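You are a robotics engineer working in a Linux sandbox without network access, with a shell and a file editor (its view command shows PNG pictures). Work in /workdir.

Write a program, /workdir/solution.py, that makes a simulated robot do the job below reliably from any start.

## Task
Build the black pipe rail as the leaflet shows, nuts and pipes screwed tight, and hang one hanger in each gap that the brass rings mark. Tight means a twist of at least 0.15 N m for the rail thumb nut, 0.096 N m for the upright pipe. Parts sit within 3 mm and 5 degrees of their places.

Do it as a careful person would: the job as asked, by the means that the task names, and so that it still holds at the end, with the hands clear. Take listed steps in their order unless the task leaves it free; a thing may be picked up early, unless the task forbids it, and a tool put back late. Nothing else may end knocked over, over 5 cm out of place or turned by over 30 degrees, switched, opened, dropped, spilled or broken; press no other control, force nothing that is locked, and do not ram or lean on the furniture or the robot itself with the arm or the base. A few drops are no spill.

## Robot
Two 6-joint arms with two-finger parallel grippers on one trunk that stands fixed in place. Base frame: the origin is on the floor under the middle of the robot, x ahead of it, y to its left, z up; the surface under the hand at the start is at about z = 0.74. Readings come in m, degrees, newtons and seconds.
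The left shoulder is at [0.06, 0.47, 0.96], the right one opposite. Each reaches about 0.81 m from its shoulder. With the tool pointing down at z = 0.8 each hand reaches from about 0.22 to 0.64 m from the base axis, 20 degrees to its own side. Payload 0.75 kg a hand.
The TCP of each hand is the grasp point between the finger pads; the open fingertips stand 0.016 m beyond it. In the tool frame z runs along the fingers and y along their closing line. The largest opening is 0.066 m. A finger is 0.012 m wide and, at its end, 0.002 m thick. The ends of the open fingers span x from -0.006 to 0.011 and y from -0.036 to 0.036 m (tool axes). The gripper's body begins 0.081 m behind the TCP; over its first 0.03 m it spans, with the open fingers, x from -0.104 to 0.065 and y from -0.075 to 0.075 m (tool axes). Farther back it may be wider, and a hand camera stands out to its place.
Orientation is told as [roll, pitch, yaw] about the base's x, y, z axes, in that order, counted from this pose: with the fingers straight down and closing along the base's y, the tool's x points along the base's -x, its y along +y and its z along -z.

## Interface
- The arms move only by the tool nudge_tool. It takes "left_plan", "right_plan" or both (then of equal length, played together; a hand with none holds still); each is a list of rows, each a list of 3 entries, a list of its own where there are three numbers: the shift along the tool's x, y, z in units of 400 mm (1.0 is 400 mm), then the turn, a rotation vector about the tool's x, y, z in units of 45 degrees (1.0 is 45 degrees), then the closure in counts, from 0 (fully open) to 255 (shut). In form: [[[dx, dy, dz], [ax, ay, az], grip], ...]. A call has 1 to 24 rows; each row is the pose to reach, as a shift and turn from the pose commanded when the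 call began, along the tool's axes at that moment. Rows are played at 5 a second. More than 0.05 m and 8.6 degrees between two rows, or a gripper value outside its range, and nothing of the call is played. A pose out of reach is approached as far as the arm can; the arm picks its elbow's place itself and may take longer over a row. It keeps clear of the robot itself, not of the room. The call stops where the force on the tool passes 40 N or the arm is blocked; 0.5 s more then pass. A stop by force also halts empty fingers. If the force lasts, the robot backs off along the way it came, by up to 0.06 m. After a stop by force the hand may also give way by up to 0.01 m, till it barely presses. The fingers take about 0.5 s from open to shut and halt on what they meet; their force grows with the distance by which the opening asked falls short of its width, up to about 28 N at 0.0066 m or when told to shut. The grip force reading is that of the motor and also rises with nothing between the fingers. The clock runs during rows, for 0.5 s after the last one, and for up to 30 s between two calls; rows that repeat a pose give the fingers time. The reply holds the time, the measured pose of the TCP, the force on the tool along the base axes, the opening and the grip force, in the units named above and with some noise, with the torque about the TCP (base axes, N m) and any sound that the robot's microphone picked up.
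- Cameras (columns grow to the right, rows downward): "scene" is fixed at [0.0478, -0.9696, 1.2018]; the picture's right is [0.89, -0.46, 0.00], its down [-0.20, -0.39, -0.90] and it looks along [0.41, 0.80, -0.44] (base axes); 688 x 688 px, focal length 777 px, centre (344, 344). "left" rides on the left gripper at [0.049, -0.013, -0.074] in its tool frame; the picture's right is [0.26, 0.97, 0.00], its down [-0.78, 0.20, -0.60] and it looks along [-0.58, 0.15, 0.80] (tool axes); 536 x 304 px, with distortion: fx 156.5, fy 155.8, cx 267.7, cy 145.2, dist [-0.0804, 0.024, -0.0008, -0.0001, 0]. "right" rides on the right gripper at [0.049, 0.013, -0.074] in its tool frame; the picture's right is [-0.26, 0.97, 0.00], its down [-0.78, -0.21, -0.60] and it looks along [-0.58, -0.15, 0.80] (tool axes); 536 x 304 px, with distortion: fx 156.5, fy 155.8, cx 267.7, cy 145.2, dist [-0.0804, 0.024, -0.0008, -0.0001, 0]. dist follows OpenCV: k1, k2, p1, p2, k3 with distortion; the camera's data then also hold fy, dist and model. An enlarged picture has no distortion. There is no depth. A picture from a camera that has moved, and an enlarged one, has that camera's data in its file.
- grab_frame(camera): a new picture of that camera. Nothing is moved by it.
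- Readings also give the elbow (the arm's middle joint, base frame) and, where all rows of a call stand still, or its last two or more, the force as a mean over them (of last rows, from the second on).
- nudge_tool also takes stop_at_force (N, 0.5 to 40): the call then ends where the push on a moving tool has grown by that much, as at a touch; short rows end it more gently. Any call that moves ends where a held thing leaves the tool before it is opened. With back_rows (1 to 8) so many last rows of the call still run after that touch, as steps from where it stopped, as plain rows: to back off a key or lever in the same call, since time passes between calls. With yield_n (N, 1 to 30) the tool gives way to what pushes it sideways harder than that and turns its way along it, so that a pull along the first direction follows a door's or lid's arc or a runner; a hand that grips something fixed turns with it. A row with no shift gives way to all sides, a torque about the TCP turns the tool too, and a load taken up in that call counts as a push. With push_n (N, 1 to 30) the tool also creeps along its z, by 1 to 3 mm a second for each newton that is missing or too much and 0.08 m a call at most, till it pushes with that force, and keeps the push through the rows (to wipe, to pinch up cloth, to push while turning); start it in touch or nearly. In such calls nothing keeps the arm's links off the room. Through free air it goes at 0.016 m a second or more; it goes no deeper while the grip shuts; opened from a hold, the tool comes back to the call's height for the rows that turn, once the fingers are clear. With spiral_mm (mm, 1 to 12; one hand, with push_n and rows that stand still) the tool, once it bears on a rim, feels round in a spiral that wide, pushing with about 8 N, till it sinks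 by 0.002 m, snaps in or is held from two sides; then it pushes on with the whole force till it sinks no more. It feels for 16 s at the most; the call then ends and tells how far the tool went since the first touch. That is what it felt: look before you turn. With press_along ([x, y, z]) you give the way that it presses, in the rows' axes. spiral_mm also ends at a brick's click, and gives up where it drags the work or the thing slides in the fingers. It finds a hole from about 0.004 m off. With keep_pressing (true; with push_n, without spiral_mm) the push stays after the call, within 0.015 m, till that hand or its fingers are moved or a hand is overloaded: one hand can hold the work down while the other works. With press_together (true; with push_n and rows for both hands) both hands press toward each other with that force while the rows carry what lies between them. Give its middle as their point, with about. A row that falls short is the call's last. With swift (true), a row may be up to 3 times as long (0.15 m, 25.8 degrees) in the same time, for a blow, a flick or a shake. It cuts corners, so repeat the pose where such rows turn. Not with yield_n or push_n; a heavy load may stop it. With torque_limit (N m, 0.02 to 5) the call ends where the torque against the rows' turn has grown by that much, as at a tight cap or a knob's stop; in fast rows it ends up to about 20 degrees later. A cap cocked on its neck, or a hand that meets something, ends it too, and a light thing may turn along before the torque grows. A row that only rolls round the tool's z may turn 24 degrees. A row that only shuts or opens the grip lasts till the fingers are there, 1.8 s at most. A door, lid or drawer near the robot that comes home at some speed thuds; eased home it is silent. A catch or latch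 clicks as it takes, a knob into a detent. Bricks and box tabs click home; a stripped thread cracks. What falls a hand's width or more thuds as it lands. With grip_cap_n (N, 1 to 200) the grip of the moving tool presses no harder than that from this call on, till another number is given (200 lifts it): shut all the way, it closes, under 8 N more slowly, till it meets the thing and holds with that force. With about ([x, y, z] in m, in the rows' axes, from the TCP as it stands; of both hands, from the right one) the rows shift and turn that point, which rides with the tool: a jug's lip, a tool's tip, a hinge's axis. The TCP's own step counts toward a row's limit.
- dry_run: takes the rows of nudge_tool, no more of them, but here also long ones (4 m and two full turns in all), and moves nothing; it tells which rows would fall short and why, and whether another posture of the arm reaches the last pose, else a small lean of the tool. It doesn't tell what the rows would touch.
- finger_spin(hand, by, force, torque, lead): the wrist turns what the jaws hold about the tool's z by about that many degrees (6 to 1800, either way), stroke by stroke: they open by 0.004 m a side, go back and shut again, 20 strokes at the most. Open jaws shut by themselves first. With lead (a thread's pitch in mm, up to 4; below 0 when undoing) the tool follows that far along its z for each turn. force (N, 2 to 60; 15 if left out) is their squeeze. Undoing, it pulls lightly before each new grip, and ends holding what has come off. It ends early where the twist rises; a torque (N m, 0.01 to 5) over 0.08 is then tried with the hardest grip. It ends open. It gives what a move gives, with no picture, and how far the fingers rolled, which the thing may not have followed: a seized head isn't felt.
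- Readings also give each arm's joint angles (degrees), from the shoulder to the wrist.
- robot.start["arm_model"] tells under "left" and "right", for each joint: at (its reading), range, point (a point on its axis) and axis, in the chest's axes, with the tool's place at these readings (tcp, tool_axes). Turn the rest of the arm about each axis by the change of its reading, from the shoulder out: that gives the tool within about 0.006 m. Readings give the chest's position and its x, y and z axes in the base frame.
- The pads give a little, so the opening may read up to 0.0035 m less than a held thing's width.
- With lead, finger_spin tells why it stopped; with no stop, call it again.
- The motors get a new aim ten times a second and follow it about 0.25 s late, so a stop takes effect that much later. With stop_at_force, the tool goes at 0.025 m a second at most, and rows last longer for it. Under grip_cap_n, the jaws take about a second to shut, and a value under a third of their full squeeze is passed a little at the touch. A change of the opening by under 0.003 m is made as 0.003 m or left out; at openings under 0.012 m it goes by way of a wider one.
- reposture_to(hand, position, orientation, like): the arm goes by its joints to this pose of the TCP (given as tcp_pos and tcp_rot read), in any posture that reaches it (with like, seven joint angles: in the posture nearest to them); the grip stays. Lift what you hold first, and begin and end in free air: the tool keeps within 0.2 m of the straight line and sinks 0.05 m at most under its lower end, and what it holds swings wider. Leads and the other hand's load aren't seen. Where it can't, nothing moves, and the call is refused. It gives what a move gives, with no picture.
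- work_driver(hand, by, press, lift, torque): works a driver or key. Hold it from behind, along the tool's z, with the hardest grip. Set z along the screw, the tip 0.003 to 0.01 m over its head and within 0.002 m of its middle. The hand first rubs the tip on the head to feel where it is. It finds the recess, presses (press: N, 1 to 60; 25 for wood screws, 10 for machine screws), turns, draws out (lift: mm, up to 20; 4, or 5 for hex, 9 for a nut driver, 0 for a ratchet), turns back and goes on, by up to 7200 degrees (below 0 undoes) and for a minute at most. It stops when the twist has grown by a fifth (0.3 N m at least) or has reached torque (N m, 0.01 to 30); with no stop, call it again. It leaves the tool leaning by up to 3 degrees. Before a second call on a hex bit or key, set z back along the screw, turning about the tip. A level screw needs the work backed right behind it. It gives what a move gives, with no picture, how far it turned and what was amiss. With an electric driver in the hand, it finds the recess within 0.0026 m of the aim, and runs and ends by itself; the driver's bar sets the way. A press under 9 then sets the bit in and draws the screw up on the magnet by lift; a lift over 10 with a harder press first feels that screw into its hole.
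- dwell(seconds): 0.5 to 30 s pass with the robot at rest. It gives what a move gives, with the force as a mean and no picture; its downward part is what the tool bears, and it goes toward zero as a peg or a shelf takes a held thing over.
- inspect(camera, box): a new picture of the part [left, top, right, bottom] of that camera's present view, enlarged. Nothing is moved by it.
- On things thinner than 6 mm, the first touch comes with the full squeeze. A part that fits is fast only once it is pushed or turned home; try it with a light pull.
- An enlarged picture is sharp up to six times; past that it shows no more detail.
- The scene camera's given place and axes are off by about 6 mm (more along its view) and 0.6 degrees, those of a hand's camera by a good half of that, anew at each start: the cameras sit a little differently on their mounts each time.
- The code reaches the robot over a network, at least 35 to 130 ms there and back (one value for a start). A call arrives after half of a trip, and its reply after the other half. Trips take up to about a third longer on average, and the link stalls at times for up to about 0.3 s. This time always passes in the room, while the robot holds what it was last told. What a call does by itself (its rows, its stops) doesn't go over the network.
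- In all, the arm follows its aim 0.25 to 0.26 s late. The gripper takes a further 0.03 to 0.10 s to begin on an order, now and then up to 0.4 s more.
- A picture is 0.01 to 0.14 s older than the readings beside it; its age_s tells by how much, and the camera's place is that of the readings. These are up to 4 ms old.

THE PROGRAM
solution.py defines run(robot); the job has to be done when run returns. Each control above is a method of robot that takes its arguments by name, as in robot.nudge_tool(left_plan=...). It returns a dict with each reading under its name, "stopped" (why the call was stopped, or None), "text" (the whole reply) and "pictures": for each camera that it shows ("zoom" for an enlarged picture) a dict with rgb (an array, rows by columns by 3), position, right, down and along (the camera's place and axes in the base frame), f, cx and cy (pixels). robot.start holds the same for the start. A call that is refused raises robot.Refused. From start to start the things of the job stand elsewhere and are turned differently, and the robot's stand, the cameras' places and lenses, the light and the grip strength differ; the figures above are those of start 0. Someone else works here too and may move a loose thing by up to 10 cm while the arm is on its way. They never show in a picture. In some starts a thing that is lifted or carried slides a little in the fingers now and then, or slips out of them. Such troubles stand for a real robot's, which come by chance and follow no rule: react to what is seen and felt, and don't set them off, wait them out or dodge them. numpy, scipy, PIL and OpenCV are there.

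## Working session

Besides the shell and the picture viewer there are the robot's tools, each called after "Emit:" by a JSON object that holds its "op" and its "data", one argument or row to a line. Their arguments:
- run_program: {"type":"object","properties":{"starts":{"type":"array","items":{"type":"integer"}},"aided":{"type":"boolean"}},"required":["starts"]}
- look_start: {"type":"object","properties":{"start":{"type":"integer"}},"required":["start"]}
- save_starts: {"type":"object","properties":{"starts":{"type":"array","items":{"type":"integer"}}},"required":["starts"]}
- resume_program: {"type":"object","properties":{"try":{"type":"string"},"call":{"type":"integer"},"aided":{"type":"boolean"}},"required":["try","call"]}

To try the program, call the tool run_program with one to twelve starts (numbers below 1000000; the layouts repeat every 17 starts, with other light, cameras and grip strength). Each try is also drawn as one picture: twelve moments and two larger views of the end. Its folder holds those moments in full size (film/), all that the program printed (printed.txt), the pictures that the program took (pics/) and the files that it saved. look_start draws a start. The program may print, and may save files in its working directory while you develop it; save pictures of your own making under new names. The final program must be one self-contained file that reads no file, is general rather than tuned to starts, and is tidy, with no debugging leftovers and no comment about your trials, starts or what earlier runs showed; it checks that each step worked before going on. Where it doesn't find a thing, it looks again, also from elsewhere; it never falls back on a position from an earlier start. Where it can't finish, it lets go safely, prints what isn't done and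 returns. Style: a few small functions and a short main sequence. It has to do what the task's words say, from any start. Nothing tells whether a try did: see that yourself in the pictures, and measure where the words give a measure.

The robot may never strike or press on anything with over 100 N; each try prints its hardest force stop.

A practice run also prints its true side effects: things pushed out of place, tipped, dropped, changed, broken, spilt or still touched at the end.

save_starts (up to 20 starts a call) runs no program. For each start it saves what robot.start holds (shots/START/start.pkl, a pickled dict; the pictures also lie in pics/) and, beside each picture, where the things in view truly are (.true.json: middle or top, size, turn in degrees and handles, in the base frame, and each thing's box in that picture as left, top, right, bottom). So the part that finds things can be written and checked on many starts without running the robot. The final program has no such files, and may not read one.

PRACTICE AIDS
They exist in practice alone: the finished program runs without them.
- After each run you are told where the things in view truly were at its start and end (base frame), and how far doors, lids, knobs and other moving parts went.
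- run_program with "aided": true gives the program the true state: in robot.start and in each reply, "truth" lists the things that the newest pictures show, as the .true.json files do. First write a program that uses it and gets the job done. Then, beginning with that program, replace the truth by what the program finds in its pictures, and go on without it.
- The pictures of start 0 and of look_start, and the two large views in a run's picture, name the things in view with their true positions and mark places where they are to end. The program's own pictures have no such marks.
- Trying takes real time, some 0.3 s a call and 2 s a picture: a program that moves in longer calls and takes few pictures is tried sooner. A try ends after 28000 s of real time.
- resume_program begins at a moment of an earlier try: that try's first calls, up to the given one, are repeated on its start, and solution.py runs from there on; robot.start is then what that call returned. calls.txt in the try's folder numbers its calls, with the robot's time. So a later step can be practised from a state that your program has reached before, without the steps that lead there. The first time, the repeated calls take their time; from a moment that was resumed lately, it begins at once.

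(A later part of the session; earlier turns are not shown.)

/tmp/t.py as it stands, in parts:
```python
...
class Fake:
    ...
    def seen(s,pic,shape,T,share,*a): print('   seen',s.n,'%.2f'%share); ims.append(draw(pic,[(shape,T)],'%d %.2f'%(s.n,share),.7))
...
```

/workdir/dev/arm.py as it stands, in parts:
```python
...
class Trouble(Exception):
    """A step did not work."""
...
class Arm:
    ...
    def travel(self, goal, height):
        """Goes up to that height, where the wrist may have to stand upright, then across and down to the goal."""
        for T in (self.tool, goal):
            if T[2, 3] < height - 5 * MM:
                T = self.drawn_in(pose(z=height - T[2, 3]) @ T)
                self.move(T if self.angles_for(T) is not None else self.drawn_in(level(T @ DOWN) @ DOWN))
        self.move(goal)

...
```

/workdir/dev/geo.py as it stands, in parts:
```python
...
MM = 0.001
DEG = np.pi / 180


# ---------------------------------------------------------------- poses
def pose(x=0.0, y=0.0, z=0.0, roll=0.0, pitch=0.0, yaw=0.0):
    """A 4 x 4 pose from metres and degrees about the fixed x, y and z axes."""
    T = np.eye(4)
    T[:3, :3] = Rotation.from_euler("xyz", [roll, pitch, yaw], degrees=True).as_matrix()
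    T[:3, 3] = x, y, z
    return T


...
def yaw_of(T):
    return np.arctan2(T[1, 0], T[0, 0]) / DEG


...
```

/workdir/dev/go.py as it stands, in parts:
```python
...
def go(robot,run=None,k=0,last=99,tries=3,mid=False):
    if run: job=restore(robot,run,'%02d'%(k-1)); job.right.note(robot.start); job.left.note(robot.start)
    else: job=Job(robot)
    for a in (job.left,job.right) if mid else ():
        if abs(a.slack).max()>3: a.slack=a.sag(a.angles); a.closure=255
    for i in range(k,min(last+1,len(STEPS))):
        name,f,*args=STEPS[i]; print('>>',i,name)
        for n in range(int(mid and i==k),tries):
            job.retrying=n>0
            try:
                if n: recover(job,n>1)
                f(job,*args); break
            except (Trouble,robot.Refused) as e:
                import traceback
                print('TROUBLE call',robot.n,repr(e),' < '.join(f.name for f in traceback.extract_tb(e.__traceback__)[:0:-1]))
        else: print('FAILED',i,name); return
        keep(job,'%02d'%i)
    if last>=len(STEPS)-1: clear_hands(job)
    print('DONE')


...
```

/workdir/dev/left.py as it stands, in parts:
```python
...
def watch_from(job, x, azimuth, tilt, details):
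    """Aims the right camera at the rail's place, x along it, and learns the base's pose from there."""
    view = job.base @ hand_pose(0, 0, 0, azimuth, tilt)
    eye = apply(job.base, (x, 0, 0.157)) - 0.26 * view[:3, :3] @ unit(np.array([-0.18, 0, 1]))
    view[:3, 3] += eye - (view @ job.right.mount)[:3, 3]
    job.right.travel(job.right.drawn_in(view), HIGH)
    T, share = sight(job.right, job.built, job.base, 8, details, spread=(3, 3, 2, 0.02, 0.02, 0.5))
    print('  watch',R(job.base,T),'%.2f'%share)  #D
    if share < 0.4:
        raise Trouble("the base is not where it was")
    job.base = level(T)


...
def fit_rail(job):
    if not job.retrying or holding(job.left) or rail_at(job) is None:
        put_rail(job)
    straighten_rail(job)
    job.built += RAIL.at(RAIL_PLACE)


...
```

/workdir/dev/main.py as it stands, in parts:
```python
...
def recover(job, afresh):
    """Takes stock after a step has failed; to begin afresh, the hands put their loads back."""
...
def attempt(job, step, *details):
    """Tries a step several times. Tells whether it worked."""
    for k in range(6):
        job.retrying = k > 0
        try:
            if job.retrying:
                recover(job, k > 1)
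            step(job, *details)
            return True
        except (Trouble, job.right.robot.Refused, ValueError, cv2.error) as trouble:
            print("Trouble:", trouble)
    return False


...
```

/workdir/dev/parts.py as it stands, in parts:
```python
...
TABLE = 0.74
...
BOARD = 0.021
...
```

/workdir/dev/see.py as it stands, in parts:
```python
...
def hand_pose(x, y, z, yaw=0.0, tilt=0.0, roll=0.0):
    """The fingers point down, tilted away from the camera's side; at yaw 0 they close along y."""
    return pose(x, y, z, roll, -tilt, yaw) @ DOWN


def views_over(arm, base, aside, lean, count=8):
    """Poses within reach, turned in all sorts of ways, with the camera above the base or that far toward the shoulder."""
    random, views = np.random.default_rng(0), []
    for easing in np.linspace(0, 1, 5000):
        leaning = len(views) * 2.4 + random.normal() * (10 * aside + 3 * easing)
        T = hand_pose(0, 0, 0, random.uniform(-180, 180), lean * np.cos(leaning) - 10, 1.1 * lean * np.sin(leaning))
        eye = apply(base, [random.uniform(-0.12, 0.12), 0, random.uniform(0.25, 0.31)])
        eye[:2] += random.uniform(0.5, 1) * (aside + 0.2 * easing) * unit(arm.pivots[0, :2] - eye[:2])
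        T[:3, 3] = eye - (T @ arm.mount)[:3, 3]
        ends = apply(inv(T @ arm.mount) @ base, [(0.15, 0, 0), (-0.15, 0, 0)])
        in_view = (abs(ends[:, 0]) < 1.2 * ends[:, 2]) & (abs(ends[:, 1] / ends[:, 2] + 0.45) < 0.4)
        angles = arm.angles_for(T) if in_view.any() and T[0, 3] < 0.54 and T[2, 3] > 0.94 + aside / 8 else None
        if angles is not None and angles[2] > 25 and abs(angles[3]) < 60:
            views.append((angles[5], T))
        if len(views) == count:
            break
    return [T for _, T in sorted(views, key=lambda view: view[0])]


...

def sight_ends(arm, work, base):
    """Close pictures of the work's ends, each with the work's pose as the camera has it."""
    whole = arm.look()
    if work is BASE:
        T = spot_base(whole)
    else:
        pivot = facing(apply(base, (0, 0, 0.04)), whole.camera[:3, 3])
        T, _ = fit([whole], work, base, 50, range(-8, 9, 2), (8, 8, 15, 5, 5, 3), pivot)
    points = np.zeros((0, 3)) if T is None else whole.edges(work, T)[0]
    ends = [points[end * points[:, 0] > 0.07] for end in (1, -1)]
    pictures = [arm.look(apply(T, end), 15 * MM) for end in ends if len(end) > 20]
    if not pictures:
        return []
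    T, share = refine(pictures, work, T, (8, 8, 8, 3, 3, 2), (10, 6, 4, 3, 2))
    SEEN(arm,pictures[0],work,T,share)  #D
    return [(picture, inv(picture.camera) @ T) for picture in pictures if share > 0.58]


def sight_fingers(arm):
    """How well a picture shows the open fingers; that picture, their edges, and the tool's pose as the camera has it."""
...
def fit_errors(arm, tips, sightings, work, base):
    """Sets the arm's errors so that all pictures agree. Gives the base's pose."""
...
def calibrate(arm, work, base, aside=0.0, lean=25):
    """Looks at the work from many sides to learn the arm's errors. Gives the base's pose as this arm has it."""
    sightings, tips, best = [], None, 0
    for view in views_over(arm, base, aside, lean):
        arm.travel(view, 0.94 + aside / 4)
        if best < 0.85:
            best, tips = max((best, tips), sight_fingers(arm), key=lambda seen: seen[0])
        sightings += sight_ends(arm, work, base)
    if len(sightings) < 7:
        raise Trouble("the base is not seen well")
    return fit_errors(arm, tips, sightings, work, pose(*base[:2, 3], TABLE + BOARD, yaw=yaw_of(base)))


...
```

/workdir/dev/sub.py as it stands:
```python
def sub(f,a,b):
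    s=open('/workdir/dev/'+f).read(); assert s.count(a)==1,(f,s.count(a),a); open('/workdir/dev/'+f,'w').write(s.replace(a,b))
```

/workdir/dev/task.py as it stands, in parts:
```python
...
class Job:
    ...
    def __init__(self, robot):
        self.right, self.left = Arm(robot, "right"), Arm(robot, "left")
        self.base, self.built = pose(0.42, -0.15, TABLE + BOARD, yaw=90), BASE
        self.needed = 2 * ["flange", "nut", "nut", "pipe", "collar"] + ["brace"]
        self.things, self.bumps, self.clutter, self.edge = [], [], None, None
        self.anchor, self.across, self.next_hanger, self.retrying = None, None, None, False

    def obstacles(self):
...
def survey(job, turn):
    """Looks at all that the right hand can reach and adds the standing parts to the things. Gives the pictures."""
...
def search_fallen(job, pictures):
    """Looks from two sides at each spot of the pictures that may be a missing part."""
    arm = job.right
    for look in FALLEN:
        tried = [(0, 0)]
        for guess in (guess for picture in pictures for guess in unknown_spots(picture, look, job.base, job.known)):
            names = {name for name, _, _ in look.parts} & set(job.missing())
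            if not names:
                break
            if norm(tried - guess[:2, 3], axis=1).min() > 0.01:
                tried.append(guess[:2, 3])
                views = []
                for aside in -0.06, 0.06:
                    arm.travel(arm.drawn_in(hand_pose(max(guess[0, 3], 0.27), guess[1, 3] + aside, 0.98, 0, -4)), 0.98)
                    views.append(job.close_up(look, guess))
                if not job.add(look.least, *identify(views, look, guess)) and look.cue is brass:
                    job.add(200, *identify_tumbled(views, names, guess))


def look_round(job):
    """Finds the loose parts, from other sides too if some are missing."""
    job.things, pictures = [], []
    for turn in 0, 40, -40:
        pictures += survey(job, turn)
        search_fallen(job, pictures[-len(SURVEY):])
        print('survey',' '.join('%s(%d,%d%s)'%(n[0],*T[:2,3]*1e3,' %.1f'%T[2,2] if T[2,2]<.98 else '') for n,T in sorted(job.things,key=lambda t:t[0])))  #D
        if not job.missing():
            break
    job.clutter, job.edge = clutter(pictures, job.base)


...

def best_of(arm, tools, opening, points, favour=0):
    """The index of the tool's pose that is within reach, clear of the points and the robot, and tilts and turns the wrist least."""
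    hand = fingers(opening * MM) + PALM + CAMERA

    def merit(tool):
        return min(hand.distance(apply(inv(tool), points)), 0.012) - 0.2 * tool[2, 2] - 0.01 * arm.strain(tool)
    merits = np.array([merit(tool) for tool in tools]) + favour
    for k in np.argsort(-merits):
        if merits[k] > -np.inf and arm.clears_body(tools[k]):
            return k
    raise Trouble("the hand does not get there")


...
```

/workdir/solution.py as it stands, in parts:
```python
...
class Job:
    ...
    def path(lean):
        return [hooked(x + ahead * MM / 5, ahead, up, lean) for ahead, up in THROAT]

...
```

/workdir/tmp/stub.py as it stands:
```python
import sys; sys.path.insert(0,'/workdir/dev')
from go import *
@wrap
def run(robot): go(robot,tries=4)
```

```bash
cd /workdir; cp tmp/stub.py solution.py; cat dev/drag.py; cat dev/exp.py dev/rec.py
```

```text
from see import *

# ---------------------------------------------------------------- planning how to slide the base; a place is its x, y and yaw

def turned(vectors, yaw):
    c, s = np.cos(yaw * DEG), np.sin(yaw * DEG)
    return np.stack([vectors[..., 0] * c - vectors[..., 1] * s, vectors[..., 0] * s + vectors[..., 1] * c], -1)


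def overreach(places, arm, points, reach, yaws, edge):
    """By how many metres the base at these places would be out of reach, turned away, too near, or have feet off the table."""
    yaw = (places[:, 2] + 90) % 180 - 90
    over = [norm(places[:, :2] + turned(np.array(point), yaw) - arm.pivots[0, :2], axis=1) - reach for point in points]
    post = places[:, 0] - POST * np.cos(yaw * DEG)
    foot = post - 0.018 - 0.045 * abs(np.sin(yaw * DEG))
    over += [0.003 * (yaws[0] - yaw), 0.003 * (yaw - yaws[1]), 0.265 - post, 3 * (edge + 0.016 - foot)]
    return np.maximum(over, 0).sum(0)


def trailed(places, moves):
    """Where the base comes to lie by the moves, each a point of the base and the shift of that point."""
    lever, shifts = turned(moves[:, :2], places[:, 2]), moves[:, 2:]
    swing = lever[:, 0] * shifts[:, 1] - lever[:, 1] * shifts[:, 0]
    yaw = places[:, 2] + swing / (0.145 ** 2 + (lever ** 2).sum(1)) / DEG
    return np.c_[places[:, :2] + lever + shifts - turned(moves[:, :2], yaw), yaw]


def plan_slide(obstacles, base, handles, shoulder, reach, misplaced):
    """The moves by the handles that leave the base least misplaced, brush few things and stretch the arm little beyond reach."""
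    brushed = np.array([box_sums(obstacles, 0.34, 0.14, yaw) + 0.1 * box_sums(obstacles, 0.37, 0.17, yaw)
                        for yaw in range(0, 180, 2)], np.float32)

    def toll(places):
        i, j = np.clip((places[:, :2] - AREA[0, 0]) / CELL + 0.5, 0, np.array(obstacles.shape) - 1).astype(int).T
        return 1 + 3e4 * brushed[np.round(places[:, 2] / 2).astype(int) % 90, i, j]
    moves = np.array([(*handle, *turned(np.array([0.016, 0]), way)) for handle in handles for way in range(0, 360, 30)])
    places, spent, plans = np.array([[*base[:2, 3], yaw_of(base)]]), np.zeros(1), np.zeros((1, 0), int)
    best = (np.inf, [])
    for _ in range(40):
        total = spent + 2e4 * misplaced(places) + 30 * toll(places)
        best = min(best, (total.min(), list(plans[total.argmin()])))
        kept = np.argsort(total)[:2500]
        before, move = np.repeat(kept, len(moves)), np.tile(np.arange(len(moves)), len(kept))
        grip = places[before, :2] + turned(moves[move, :2], places[before, 2]) - shoulder
        places, stretch = trailed(places[before], moves[move]), np.maximum(norm(grip, axis=1), norm(grip + moves[move, 2:], axis=1))
        change = np.minimum(600 * norm(moves[plans[before, -1]] - moves[move], axis=1), 25) if plans.size else 120
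        spent = spent[before] + toll(places) + change + (75 * np.maximum(stretch - reach, 0)) ** 3
        order = np.argsort(spent)
        cells = np.round(np.c_[places / (0.008, 0.008, 4), move // 12][order]) @ (1, 1e3, 1e6, 1e9)
        kept = order[np.unique(cells, return_index=True)[1]]
        places, spent, plans = places[kept], spent[kept], np.c_[plans[before[kept]], move[kept]]
    return moves[best[1]]


def first_pull(base, plan, trail):
    """The base's poses along as much of the plan as one grip can do, and further by the share of a move that the soft arm trails."""
    moves = plan[np.cumsum(norm(plan - plan[0], axis=1) > 0.0165) == 0][:7]
    places = [np.array([[*base[:2, 3], yaw_of(base)]])]
    for move in np.r_[moves, moves[-1:] * (1, 1, trail, trail)]:
        places.append(trailed(places[-1], move[None]))
    return [pose(x, y, base[2, 3], yaw=yaw) for x, y, yaw in np.concatenate(places)]


def stud_holds(arm, path, stud):
    """The tool's poses that take a stud along the path: the fingers close along the pull and lean as far as the reach needs."""
    points = np.array([apply(T, (*stud, 0)) for T in path])
    stretch = norm(points[:, :2] - arm.pivots[0, :2], axis=1).max()
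    tilt, heading = np.arcsin(np.clip((stretch - 0.53) / 0.21, 0, 0.6)) / DEG, arm.heading(points[0])
    turn = (np.arctan2(*(points[-1] - points[0])[1::-1]) / DEG - heading) % 180 - 90
    hand = hand_pose(0, 0, (13 + tilt / 6) * MM, heading, tilt) @ pose(yaw=-turn) @ pose(-3 * MM, 0, -10 * MM)
    return [pose(*point) @ hand for point in points]


def brace_holds(arm, path, end):
    """The tool's poses that take the brace along the path, with the hand's long side toward the farther pipe."""
    return [T @ hand_pose(end[0] / 2, 0, 54 * MM, 180 * (end[0] > 0)) for T in path]


Handles = namedtuple("Handles", "points holds opening trail")
STUDS = Handles(np.array([(x, y) for x in (-POST, POST) for y in (-STUD, STUD)]), stud_holds, 26, 0.4)
BRACE_ENDS = Handles(np.array([(-0.06, 0), (0.06, 0)]), brace_holds, 60, 1.0)


def pull(arm, holds, opening):
    """Grips at the first pose and moves through the others, higher outward since the soft arm sinks. Tells whether the grip held."""
    outward = unit(holds[-1][:2, 3] - holds[0][:2, 3]) @ unit(holds[0][:2, 3] - arm.pivots[0, :2])
    arm.grip(opening)
    arm.travel(arm.drawn_in(above(holds[0], 40)), 0.96)
    arm.arrive(holds[0], (1.5, 2, 3))
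    if arm.grip(0) > 3:
        g=arm.gap  #D
        arm.follow([arm.reaching(above(hold, 5 * outward), arm.angles) for hold in holds[1:]], may_stop=True)
        print('  pulled',((arm.tool-holds[-1])[:3,3]*1e3).round(),arm.force,'gap',g,arm.gap)  #D
    held = arm.gap > 3 * MM
    arm.grip(opening, leading=0)
    arm.move(arm.drawn_in(above(arm.tool, 40)))
    arm.grip(OPEN)
    return held
"""dev helpers for aided experiments"""
from arm import *
from dbg import draw, sheet, U, pickle, fit_dims
from rec import Rec
import traceback
ERR={0:[-0.1,-0.01,0.15,0.04,0.39,-0.93,0.82,1.7,4.65,-0.07,0.54,0],4:[-0.43,0.41,-0.22,-0.3,1.4,-0.29,0.34,1.83,-3.7,0.15,-0.11,0],13:[1.74,0.49,-0.43,-4.36,0.04,3.27,-2.98,-1.5,-1.64,0.18,0.13,0]}
def start_no():
    import os; return int(os.getcwd().split('start')[-1].split('_')[0])
def known(a):
    e=np.array(ERR[start_no()],float); e[6:]/=U; a.errors=e
def truth(r,n): return [pose(*t['centre'][:2],t['foot_top_z'][0],yaw=t['yaw']) for t in r['truth'] if t['name']==n]
def wrap(f):
    def run(robot):
        import contextlib
        robot=Rec(robot)
        with open('out.txt','w',buffering=1) as o, contextlib.redirect_stdout(o):
            try: f(robot)
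            except Exception as e: print('EXC',' < '.join(f'{f.name}:{f.lineno}' for f in traceback.extract_tb(e.__traceback__)[:0:-1]),repr(e))
        robot.save(); print(open('out.txt').read().strip().split('\n')[-1][:200])
    return run
def shot(pic,items,name):
    cv2.imwrite(f'dbg_{name}.png',draw(pic,items,name,sc=1)[...,::-1])
def find(a,shape,guess,span=8,turns=(0,),spread=(5,5,3,.5,.5,3),name=None,pts=None):
    p=a.look(apply(guess,shape.edges[:,0]) if pts is None else pts,span*MM)
    T=search([p],shape,guess,(span,span,0),turns); T,s=refine([p],shape,T,spread)
    print('find',name,to_vector(inv(guess)@T)*U,'%.2f'%s)
    if name: shot(p,[(shape,T)],name)
    return T
def upright(T): return pose(*T[:3,3],yaw=yaw_of(T))
def say(a,t=""): print(t,(a.tool[:3,3]*1e3).round(1),"F",a.reply[a.side+"_force"],"M",a.reply[a.side+"_moment"],"gap",a.gap,a.reply["stopped"],[l for l in a.reply["text"].split("\n") if not l.startswith(("left","right","chest","time","stopped"))] or "")
def scene(robot,P,size):
    z=robot.start['pictures']['scene']; d=P-z['position']; Z=d@z['along']; x,y=z['cx']+z['f']*(d@z['right'])/Z,z['cy']+z['f']*(d@z['down'])/Z; h=z['f']*size/2/Z
    robot.inspect(camera='scene',box=[int(max(x-h,0)),int(max(y-h,0)),int(min(x+h,688)),int(min(y+h,688))])
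def hold(z,yaw=0,x=-0.0025): return pose(z=z*MM,yaw=yaw)@DOWN@pose(x,0,-0.016)
def pick(a,shape,T,G,gap,name,turns=(0,)):
    a.grip(gap); a.move(pose(z=0.1)@T@G); a.move(pose(z=0.035)@T@G)
    T=upright(find(a,shape,T,name=name,turns=turns,spread=(5,5,2,.3,.3,3)))
    a.arrive(T@G,(1,1,1)); print('miss',a.miss(T@G)); a.grip(0); say(a,'grip')
    H=inv(a.tool)@T; a.move(pose(z=0.05)@a.tool,10*MM)
    return inhand(a,shape,H,name+'h')
def inhand(a,shape,H,name):
    T=a.tool@H; p=a.look(apply(T,shape.edges[:,0]),4*MM); T,s=refine([p],shape,a.tool@H,(2,2,1,2,2,2)); shot(p,[(shape,T)],name)
    print('inhand',to_vector(inv(a.tool@H)@T)*U,'%.2f'%s); return inv(a.tool)@T
def show_plan(O,path,name='plan'):
    from see import AREA,CELL
    im=np.repeat(255-120*O[...,None],3,2).astype(np.uint8).copy()
    for k,T in enumerate(path):
        c=(apply(T,[(.17,.07,0),(-.17,.07,0),(-.17,-.07,0),(.17,-.07,0)])[:,:2]-AREA[0,0])/CELL
        if k%3==0 or k==len(path)-1: cv2.polylines(im,[c[:,::-1].astype(np.int32)],True,(255,0,0) if k==len(path)-1 else (0,0,255) if k==0 else (0,180,0),1)
    im=im[::-1,::-1][:,160:480].copy()
    if name: cv2.imwrite(f'dbg_{name}.png',im[...,::-1])
    return im
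"""dev helper: wraps the robot, keeps a log of calls in log.pkl, fit pictures in fits/, and job states for resuming"""
import time, pickle, os, cv2, numpy as np
from dbg import draw
class Rec:
    def __init__(s,robot):
        s._r=robot; s.log=[]; s.start=robot.start; s.Refused=robot.Refused; s.tag=None; s.n=0; s.t=0; s.note=''
        s._add('start',{},robot.start); os.makedirs('fits',exist_ok=True); s.fits=open('fits.txt','w')
    def _add(s,name,kw,r):
        e={k:v for k,v in r.items() if k not in('pictures','truth')}
        if s.tag is not None or name=='start': e['pictures']={c:dict(p) for c,p in r.get('pictures',{}).items()}
        s.log.append((name,kw,e,s.tag)); s.t=r.get('time',s.t)
        odd=[l for l in r.get('text','').split('\n') if l and ('out of reach' in l or not l.startswith(("left","right","chest","time","stops so")))]
        if name not in('inspect','start','dry_run') and odd: print('  !',s.n,' '.join(odd).replace('; the commanded pose is now the measured one','').replace('stopped in row','row').replace(' hand out of reach, approached as far as the arm can',' SHORT').replace(' (right hand): the torque grew by the amount asked',' T')[:200])
    def seen(s,picture,shape,T,share,k=0):
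        im=draw(picture,[(shape,T)],'%d %.2f'%(s.n+k,share),sc=1); cv2.imwrite('fits/%d.jpg'%(s.n+k),im[...,::-1])
        print(s.n+k,len(shape.edges),(T[:3,3]*1e3).round(1),'%.2f'%share,file=s.fits,flush=True)
    def __getattr__(s,name):
        if name.startswith('_'): raise AttributeError(name)
        f=getattr(s._r,name)
        def g(**kw):
            r=f(**kw); s.n+=1; s._add(name,kw,r); return r
        return g
    def save(s): pickle.dump(s.log,open('log.pkl','wb'))
    def __reduce__(s): return (int,(s.n,))
def keep(job,label):
    r=job.right.robot; pickle.dump(job,open(f'state_{label}.pkl','wb')); print(f'== {label}: call {r.n} t={r.t:.0f} cpu={time.process_time():.0f} {time.strftime("%H:%M")}',flush=True)
def restore(robot,run,label):
    job=pickle.load(open(f'/workdir/runs/{run}/state_{label}.pkl','rb')); robot.n=job.right.robot; open('off','w').write(str(robot.n))
    job.right.robot=job.left.robot=robot; return job
def rebuilt(job,brace=True):
    from task import BASE,FLANGE,NUT,PIPE,COLLAR,BRACE,pose,POST,STUD,SEAT,MM
    S=BASE
    for e in(1,-1): S=S+FLANGE.at(pose(e*POST,0,SEAT))+NUT.at(pose(e*POST,STUD,SEAT+5*MM))+NUT.at(pose(e*POST,-STUD,SEAT+5*MM))+PIPE.at(pose(e*POST,0,SEAT+6*MM))+COLLAR.at(pose(e*POST,0,SEAT+17*MM))
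    job.built=S+BRACE.at(pose(z=SEAT+37*MM))
```

Emit:
{"op": "run_program", "data": {
  "starts": [241,245]
}}

```text
start 241: the program ran to its end; ended at 3387 s after 2629 calls; force stops 0; side effects: none; picture: runs/069_start241/film.png
truly, at the start (base frame, m): oak base middle [0.441, -0.083, 0.761], turned 89.0 degrees; pipe flange middle [0.412, -0.354, 0.752], turned -90.0 degrees; brass collar middle [0.523, -0.354, 0.754], turned -125.0 degrees; pipe flange middle [0.412, -0.446, 0.752], turned -90.0 degrees; brass collar middle [0.529, -0.458, 0.754], turned 172.0 degrees; oak brace middle [0.461, -0.518, 0.763], turned 0.0 degrees; top rail middle [0.476, 0.327, 0.765], turned 1.0 degrees; small hanger middle [0.353, 0.207, 0.796], turned 1.0 degrees; small hanger middle [0.387, 0.208, 0.796], turned 1.0 degrees; small hanger middle [0.421, 0.208, 0.796], turned 1.0 degrees; small hanger middle [0.455, 0.209, 0.796], turned 1.0 degrees; small hanger middle [0.489, 0.209, 0.796], turned 1.0 degrees; small hanger middle [0.523, 0.21, 0.796], turned 1.0 degrees; rail thumb nut middle [0.324, -0.217, 0.75], turned -26.0 degrees; rail thumb nut middle [0.335, -0.378, 0.754], turned -90.0 degrees; upright pipe middle [0.575, -0.354, 0.819], turned -90.0 degrees
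truly, at the end (base frame, m): oak base middle [0.448, -0.121, 0.761], turned -164.0 degrees; pipe flange middle [0.568, -0.086, 0.77], turned -164.0 degrees; brass collar middle [0.568, -0.086, 0.789], turned -123.0 degrees; pipe flange middle [0.327, -0.157, 0.77], turned -164.0 degrees; brass collar middle [0.328, -0.157, 0.789], turned -125.0 degrees; oak brace middle [0.447, -0.121, 0.804], turned 16.0 degrees; top rail middle [0.448, -0.122, 0.924], turned 16.0 degrees; small hanger middle [0.524, -0.102, 0.894], turned 16.0 degrees; small hanger middle [0.495, -0.11, 0.894], turned 16.0 degrees; small hanger middle [0.465, -0.119, 0.894], turned 16.0 degrees; small hanger middle [0.435, -0.128, 0.894], turned 16.0 degrees; small hanger middle [0.402, -0.136, 0.894], turned 16.0 degrees; small hanger middle [0.372, -0.145, 0.894], turned 17.0 degrees; rail thumb nut middle [0.56, -0.06, 0.777], turned 25.0 degrees; rail thumb nut middle [0.32, -0.129, 0.777], turned -7.0 degrees; upright pipe middle [0.568, -0.086, 0.842], turned -56.0 degrees
DONE

start 245: the program ran to its end; ended at 3397 s after 2931 calls; force stops 0; side effects: none; picture: runs/069_start245/film.png
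truly, at the start (base frame, m): oak base middle [0.53, -0.1, 0.761], turned -69.0 degrees; pipe flange middle [0.436, -0.353, 0.752], turned -91.0 degrees; brass collar middle [0.37, -0.238, 0.75], turned -109.0 degrees; pipe flange middle [0.433, -0.445, 0.752], turned -91.0 degrees; brass collar middle [0.549, -0.412, 0.754], turned -149.0 degrees; oak brace middle [0.479, -0.518, 0.763], turned -1.0 degrees; top rail middle [0.474, 0.315, 0.765], turned 1.0 degrees; small hanger middle [0.351, 0.195, 0.796], turned 1.0 degrees; small hanger middle [0.385, 0.196, 0.796], turned 1.0 degrees; small hanger middle [0.419, 0.196, 0.796], turned 1.0 degrees; small hanger middle [0.453, 0.197, 0.796], turned 1.0 degrees; small hanger middle [0.487, 0.198, 0.796], turned 1.0 degrees; small hanger middle [0.521, 0.198, 0.796], turned 1.0 degrees; rail thumb nut middle [0.325, -0.219, 0.75], turned 61.0 degrees; rail thumb nut middle [0.358, -0.375, 0.754], turned -91.0 degrees; upright pipe middle [0.598, -0.357, 0.819], turned -91.0 degrees
truly, at the end (base frame, m): oak base middle [0.447, -0.106, 0.761], turned 18.0 degrees; pipe flange middle [0.565, -0.069, 0.77], turned -162.0 degrees; brass collar middle [0.566, -0.068, 0.789], turned 35.0 degrees; pipe flange middle [0.328, -0.144, 0.77], turned -162.0 degrees; brass collar middle [0.328, -0.144, 0.789], turned -77.0 degrees; oak brace middle [0.447, -0.105, 0.804], turned 18.0 degrees; top rail middle [0.447, -0.107, 0.924], turned 18.0 degrees; small hanger middle [0.524, -0.083, 0.894], turned 17.0 degrees; small hanger middle [0.493, -0.093, 0.894], turned 18.0 degrees; small hanger middle [0.463, -0.102, 0.894], turned 17.0 degrees; small hanger middle [0.432, -0.112, 0.894], turned 17.0 degrees; small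 hanger middle [0.402, -0.122, 0.894], turned 17.0 degrees; small hanger middle [0.372, -0.131, 0.894], turned 17.0 degrees; rail thumb nut middle [0.557, -0.041, 0.777], turned 176.0 degrees; rail thumb nut middle [0.319, -0.118, 0.777], turned -50.0 degrees; upright pipe middle [0.565, -0.069, 0.842], turned -57.0 degrees
DONE
```

```bash
cd /workdir; grep -n "TROUBLE\|^==\|^cal\|fingers" runs/069_start241/out.txt runs/069_start245/out.txt | cut -c1-200 | grep -v "== [01][0-9]: call" ; grep "== 1[345]" runs/069_start241/out.txt
```

```text
runs/069_start241/out.txt:2:fingers 0.98 [-0.9  1.   1.8]
runs/069_start241/out.txt:3:cal 8 [0.2  0.36 0.54] [ 1.15 -0.12  0.13  0.29 -0.28  3.12 -0.89  0.99  1.94 -0.01  0.22  0.09] [ 9.3  4.1 -0.2 -2.1]
runs/069_start241/out.txt:68:TROUBLE call 558 Trouble('the nut does not go in') put < fit_part
runs/069_start241/out.txt:253:fingers 0.79 [-2.1 -0.7  4.6]
runs/069_start241/out.txt:254:fingers 0.92 [-2.1 -0.6  4.7]
runs/069_start241/out.txt:255:cal 10 [0.57 0.93 1.42] [-0.29  0.28 -0.38 -0.1   1.64 -0.67 -2.33 -0.45  3.01  0.31 -0.1   0.32] [ 4.9 -6.3 -1.2 -0.8]
runs/069_start241/out.txt:330:== 20: call 2556 t=3307 cpu=208 05:31
runs/069_start241/out.txt:342:== 21: call 2614 t=3365 cpu=210 05:32
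runs/069_start241/out.txt:346:== 22: call 2620 t=3369 cpu=211 05:32
runs/069_start245/out.txt:2:fingers 0.77 [ 0.8 -0.8  1.6]
runs/069_start245/out.txt:3:fingers 0.66 [ 0.7 -0.8  1.8]
runs/069_start245/out.txt:4:fingers 0.97 [ 0.7 -0.8  1.7]
runs/069_start245/out.txt:5:cal 12 [0.18 0.34 0.52] [ 0.69  0.24 -0.42 -1.06  1.16  1.95  0.8  -0.74  1.48  0.14  0.07  0.07] [-9.9  9.7  0.7 -0.1]
runs/069_start245/out.txt:229:fingers 0.82 [ 3.9 -1.  -3.3]
runs/069_start245/out.txt:230:fingers 0.87 [ 4.  -1.  -3.3]
runs/069_start245/out.txt:231:cal 9 [0.59 1.01 1.5 ] [-0.97 -0.02 -0.38  3.87  0.06  2.28  3.96 -0.97 -3.21  0.1   0.2  -0.07] [ 0.7 -7.8 -0.4 -0.8]
runs/069_start245/out.txt:306:== 20: call 2866 t=3330 cpu=369 05:32
runs/069_start245/out.txt:318:== 21: call 2916 t=3377 cpu=372 05:33
runs/069_start245/out.txt:322:== 22: call 2922 t=3380 cpu=372 05:33
== 13: call 2178 t=2904 cpu=185 05:24
== 14: call 2229 t=2961 cpu=191 05:25
== 15: call 2290 t=3032 cpu=195 05:26
```

```bash
cd /workdir; awk '$1>=2178 && $1<=2232' runs/069_start241/fits.txt; echo; grep "== 1[34]" runs/069_start245/out.txt; a=$(grep "== 13" runs/069_start245/out.txt | awk '{print $4}');  b=$(grep "== 14" runs/069_start245/out.txt | awk '{print $4}'); awk -v a=$a -v b=$b '$1>=a && $1<=b' runs/069_start245/fits.txt; cat runs/067_start241/printed.txt; cat dev/fin.py; diff <(sed -n '/^def sight_fingers/,/^SURVEY/p' old/final_c14a.py) <(sed -n '/^def sight_fingers/,/^SURVEY/p' dev/see.py | grep -v '#D$')
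```

```text
2185 74 [347.4   5.  973. ] 0.79
2187 1744 [ 455.4 -120.9  764.4] 0.76
2192 74 [359.3  14.2 983.5] 0.92
2195 1744 [ 439.4 -137.   769.6] 0.51
2201 1744 [ 455.4 -122.3  766.1] 0.70
2207 1744 [ 451.9 -121.   766.7] 0.75
2214 1744 [ 446.7 -122.7  767. ] 0.77
2219 1744 [ 448.3 -125.6  766.6] 0.74
2224 1744 [ 448.9 -122.2  765.7] 0.75
2229 1744 [ 446.8 -128.2  766.6] 0.78

== 13: call 2499 t=2972 cpu=347 05:25
== 14: call 2549 t=3025 cpu=353 05:26
2506 74 [338.6   7.9 969.6] 0.82
2508 1744 [ 443.4 -108.4  751.6] 0.76
2512 74 [ 386.7   -1.2 1023.7] 0.87
2515 1744 [458.7 -97.1 761.5] 0.48
2521 1744 [ 454.  -111.   765.3] 0.69
2528 1744 [ 454.9 -105.9  759.2] 0.44
2534 1744 [459.  -95.4 758. ] 0.58
2540 1744 [ 458.  -117.1  766.4] 0.75
2545 1744 [462.  -90.9 743.2] 0.73
2549 1744 [461.6 -95.2 751.7] 0.74
Trouble: stopped in row 6 (right hand): the held thing left the tool
Trouble: the base is not seen well
Trouble: the base is not seen well
Trouble: the base is not seen well
Trouble: the base is not seen well
Trouble: the base is not seen well
Trouble: the base is not seen well
Not done: finding the base with the left camera, the top rail, a hanger, a hanger, a hanger, a hanger, a hanger, a hanger, the last check of the top rail
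"""offline pictures of a final-build run (uncalibrated camera)"""
import glob,json,cv2,numpy as np
from main import *
class Fin:
    def __init__(s,run):
        s.d='/workdir/runs/'+run; s.calls=[l.split() for l in open(s.d+'/calls.txt')]
        s.ins=[(int(c[0]),float(c[1])) for c in s.calls if c[3]=='inspect']
        s.z=sorted(glob.glob(s.d+'/pics/*zoom*.png'),key=lambda f:int(f.split('/')[-1].split('_')[0]))
    def shot(s,n):
        f=s.z[[k for k,_ in s.ins].index(n)]; shot=json.load(open(f[:-4]+'.json')); shot['rgb']=cv2.imread(f)[...,::-1].copy(); return shot
    def pic(s,n,screen=Shape()):
        shot=s.shot(n); return Picture(shot,camera_pose(shot),screen)
    def between(s,t0,t1): return [(n,t) for n,t in s.ins if t0<=t<=t1]
2c2
<     """A picture of the open fingers, their edges, and the tool's pose as the camera has it."""
---
>     """How well a picture shows the open fingers; that picture, their edges, and the tool's pose as the camera has it."""
6,8c6,7
<     T, _ = refine([picture], tips, search([picture], tips, arm.tool, (12, 12, 12), step=0.8), (2, 2, 2, 0.3, 0.3, 0.3))
<     arm.errors[6:9] += to_vector(inv(T) @ arm.tool)[:3]
<     return picture, tips, inv(picture.camera) @ T
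---
>     T, share = refine([picture], tips, search([picture], tips, arm.tool, (12, 12, 12), step=0.8), (2, 2, 2, 0.3, 0.3, 0.3))
>     return share, (picture, tips, inv(picture.camera) @ T)
40c39
<     sightings, tips = [], None
---
>     sightings, tips, best = [], None, 0
43c42,43
<         tips = tips or sight_fingers(arm)
---
>         if best < 0.85:
>             best, tips = max((best, tips), sight_fingers(arm), key=lambda seen: seen[0])
```

```bash
cd /workdir/dev; mkdir -p ../old/c14; cp {geo,parts,arm,see,drag,task,left,main,go}.py ../old/c14/; cat > /tmp/x.py <<'EOF'
from sub import sub
sub('geo.py','''DEG = np.pi / 180
''','''DEG = np.pi / 180
RANDOM = np.random.default_rng(0)
''')
sub('see.py','''    random, views = np.random.default_rng(0), []
''','''    views = []
''')
s=open('see.py').read(); s=s.replace('random.normal()','RANDOM.normal()').replace('random.uniform','RANDOM.uniform'); open('see.py','w').write(s)
sub('see.py','''def sight_ends(arm, work, base):
    """Close pictures of the work's ends, each with the work's pose as the camera has it."""''','''def sight_ends(arm, work, base, least):
    """Close pictures of the work's ends that show the least share of its edges, each with the work's pose as the camera has it."""''')
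sub('see.py','for picture in pictures if share > 0.58]','for picture in pictures if share > least]')
sub('see.py','''    for view in views_over(arm, base, aside, lean):
        arm.travel(view, 0.94 + aside / 4)
        if best < 0.85:
            best, tips = max((best, tips), sight_fingers(arm), key=lambda seen: seen[0])
        sightings += sight_ends(arm, work, base)
    if len(sightings) < 7:
        raise Trouble("the base is not seen well")
    return fit_errors(arm, tips, sightings, work, pose(*base[:2, 3], TABLE + BOARD, yaw=yaw_of(base)))
''','''    for least in 0.58, 0.56, 0.53:
        for view in views_over(arm, base, aside, lean):
            arm.travel(view, 0.94 + aside / 4)
            if best < 0.85:
                best, tips = max((best, tips), sight_fingers(arm), key=lambda seen: seen[0])
            sightings += sight_ends(arm, work, base, least)
        if len(sightings) > 7:
            return fit_errors(arm, tips, sightings, work, pose(*base[:2, 3], TABLE + BOARD, yaw=yaw_of(base)))
    raise Trouble("the base is not seen well")
''')
sub('task.py','''self.next_hanger, self.retrying = None, None, None, False
''','''self.next_hanger, self.retries = None, None, None, 0

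    def jitter(self, size, count=None):
        """Random offsets that grow from the second retry on, so that a step does not keep failing in the same way."""
        return RANDOM.normal(0, size * max(self.retries - 1, 0), count)
''')
sub('task.py','''def best_of(arm, tools, opening, points, favour=0):
    """The index of the tool's pose that is within reach, clear of the points and the robot, and tilts and turns the wrist least."""
    hand = fingers''','''def best_of(job, tools, opening, points, favour=0):
    """The index of the tool's pose that is within reach, clear of the points and the robot, and tilts and turns the wrist least."""
    arm, hand = job.right, fingers''')
sub('task.py','for tool in tools]) + favour\n','for tool in tools]) + favour + job.jitter(0.001, len(tools))\n')
s=open('task.py').read(); s=s.replace('best_of(arm, ','best_of(job, '); open('task.py','w').write(s)
sub('task.py','''        pictures += survey(job, turn)
''','''        pictures += survey(job, turn + job.jitter(3))
''')
sub('left.py','view = job.base @ hand_pose(0, 0, 0, azimuth, tilt)','view = job.base @ hand_pose(0, 0, 0, azimuth + job.jitter(3), tilt + job.jitter(1))')
s=open('left.py').read(); s=s.replace('job.retrying','job.retries'); open('left.py','w').write(s)
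sub('main.py','''    for k in range(6):
        job.retrying = k > 0
        try:
            if job.retrying:
                recover(job, k > 1)
''','''    for retries in range(8):
        job.retries = retries
        try:
            if retries:
                recover(job, retries > 1)
''')
s=open('go.py').read(); s=s.replace('job.retrying=n>0','job.retries=n'); open('go.py','w').write(s)
EOF
PYTHONPATH=.:$PYTHONPATH python /tmp/x.py; grep -n "retrying\|best_of(" *.py | grep -v "^t[0-9]" | cut -c1-170; python build.py /tmp/sol.py; python -m pyflakes /tmp/sol.py 2>/dev/null; awk 'length>135' /tmp/sol.py; sed -n 60,80p ../runs/069_start241/out.txt
```

```text
task.py:117:def best_of(job, tools, opening, points, favour=0):
task.py:201:    hand = hands[best_of(job, [point @ hand for hand in hands], gap, np.vstack([job.obstacles(), *job.bumps, *rims]), favour)]
task.py:294:    return places[best_of(job, tools, how.opening, job.obstacles(), favour)]
task.py:309:    goal = tools[best_of(job, tools, HANDLING[name].opening, points, inward)]
task.py:561:        arm.travel(views[best_of(job, views, OPEN, job.obstacles())], SAFE)
1924 lines
  at [ 1.8  2.7 17.9 -0.1  0.1 -0. ] world [-2.2  2.4]
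  lower 8.9 left 3.7 owed 5.0 dF 9.0 [3.2 3.7 0.5]
  at [-2.3 -1.2 17.5 -0.2  0.2 -0. ] world [ 0.6 -2.6]
  lower 8.5 left 5.2 owed 9.5 dF 5.7 [2.9 5.2 0.9]
  at [ 1.3 -1.4 17.9 -0.1 -0.2 -0.1] world [1.7 0.9]
  lower 8.9 left 2.4 owed 9.1 dF 6.4 [4.9 2.4 0.9]
  inhand [-6.3 -1.7  4.5 -7.3 28.7 -0.1] 0.78 0.0224
  in [ 0.2 -3.  15.6 -8.  28.1 -0.2]
TROUBLE call 558 Trouble('the nut does not go in') put < fit_part
  inhand [ 0.1  0.1  0.1  0.4 -1.1 -0.1] 0.70 0.0224
  lower 7.8 left 2.7 owed 5.0 dF 8.9 [2.4 2.7 0.7]
survey b(462,-508) c(521,-344) c(530,-447) n(318,-322) n(421,-229) n(335,-459) n(333,-372) p(568,-341) p(574,-432)
take nut [ 421.4 -229.2  761.7] [-0.2  0.5  1.4 -0.1  0.2  0. ] 0.87 tilt 0 
  lower 15.3 left -0.2 owed -0.8 dF -0.9 [2.4 0.2 0.6]
  post [-5.  -1.5 -0.1  0.   0.1 -0.7] 0.70
  at [ 1.  -0.9 17.2 -0.2 -0.1 -0. ] world [1.3 0. ]
  lower 8.2 left -0.1 owed -1.2 dF 0.5 [0.6 0.1 0.2]
  in [ 0.   0.5  8.7  0.4 -0.4  0.1]
  regrip 0.79 [0.2 0.3 0.2][-1.  -0.1  5.5] free 0.16
  regrip 0.79 [0.9 1.  0.3][-0.9 -0.1  4.8] free 0.12
  regrip 0.78 [0.6 1.1 0.2][-0.1  1.   3.6] free 0.11
```

```bash
cd /workdir; sed -n 42,66p runs/069_start241/out.txt; cat > tmp/stub.py <<'EOF'
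import sys; sys.path.insert(0,'/workdir/dev')
from go import *
@wrap
def run(robot): go(robot,tries=5)
EOF
cp tmp/stub.py solution.py
```

```text
  lower 8.2 left 0.3 owed -0.9 dF 0.2 [0.8 0.3 0.2]
   flange -0.1 0.60 0.60
  inhand [ 0.   0.   0.1  0.1 -0.  -0. ] 0.60 0.0272
  in [ 0.4 -0.3 14.3  0.2 -0.2 -0.1]
  lower 15.3 left 0.6 owed 3.9 dF 10.7 [0.7 0.6 0.2]
   flange -0.5 0.65 0.66
  in [-0.3 -0.5 -0.6 -0.1 -0.1 -0.3]
flange [-0.4 -0.7 -0.2  0.1  0.3  0.2] 0.67 drift [ 0.3 -0.4 -0.1]
== 03: call 435 t=497 cpu=95 04:38
>> 4 a thumb nut
take nut [ 418.4 -172.5  761.6] [-2.8 -2.   1.7  0.1 -0.3 -0. ] 0.82 tilt 0 
  lower 14.7 left 0.2 owed -3.6 dF -0.3 [0.9 0.2 0.4]
  at [-0.1 -0.3 17.   0.2 -0.1 -0.1] world [ 0.3 -0.2]
  lower 8.0 left 5.5 owed 10.1 dF 8.4 [2.4 5.5 0.5]
  at [-3.2 -0.6 17.   0.1 -0.  -0.1] world [-0.2 -3.3]
  lower 8.0 left 6.1 owed 10.6 dF 10.2 [2.2 6.1 0.2]
  at [ 0.1 -1.4 17.3 -0.1  0.1  0.1] world [ 1.4 -0.2]
  lower 8.3 left 5.5 owed 10.0 dF 8.5 [1.5 5.5 0.3]
  at [ 1.8  2.7 17.9 -0.1  0.1 -0. ] world [-2.2  2.4]
  lower 8.9 left 3.7 owed 5.0 dF 9.0 [3.2 3.7 0.5]
  at [-2.3 -1.2 17.5 -0.2  0.2 -0. ] world [ 0.6 -2.6]
  lower 8.5 left 5.2 owed 9.5 dF 5.7 [2.9 5.2 0.9]
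  at [ 1.3 -1.4 17.9 -0.1 -0.2 -0.1] world [1.7 0.9]
  lower 8.9 left 2.4 owed 9.1 dF 6.4 [4.9 2.4 0.9]
  inhand [-6.3 -1.7  4.5 -7.3 28.7 -0.1] 0.78 0.0224
```

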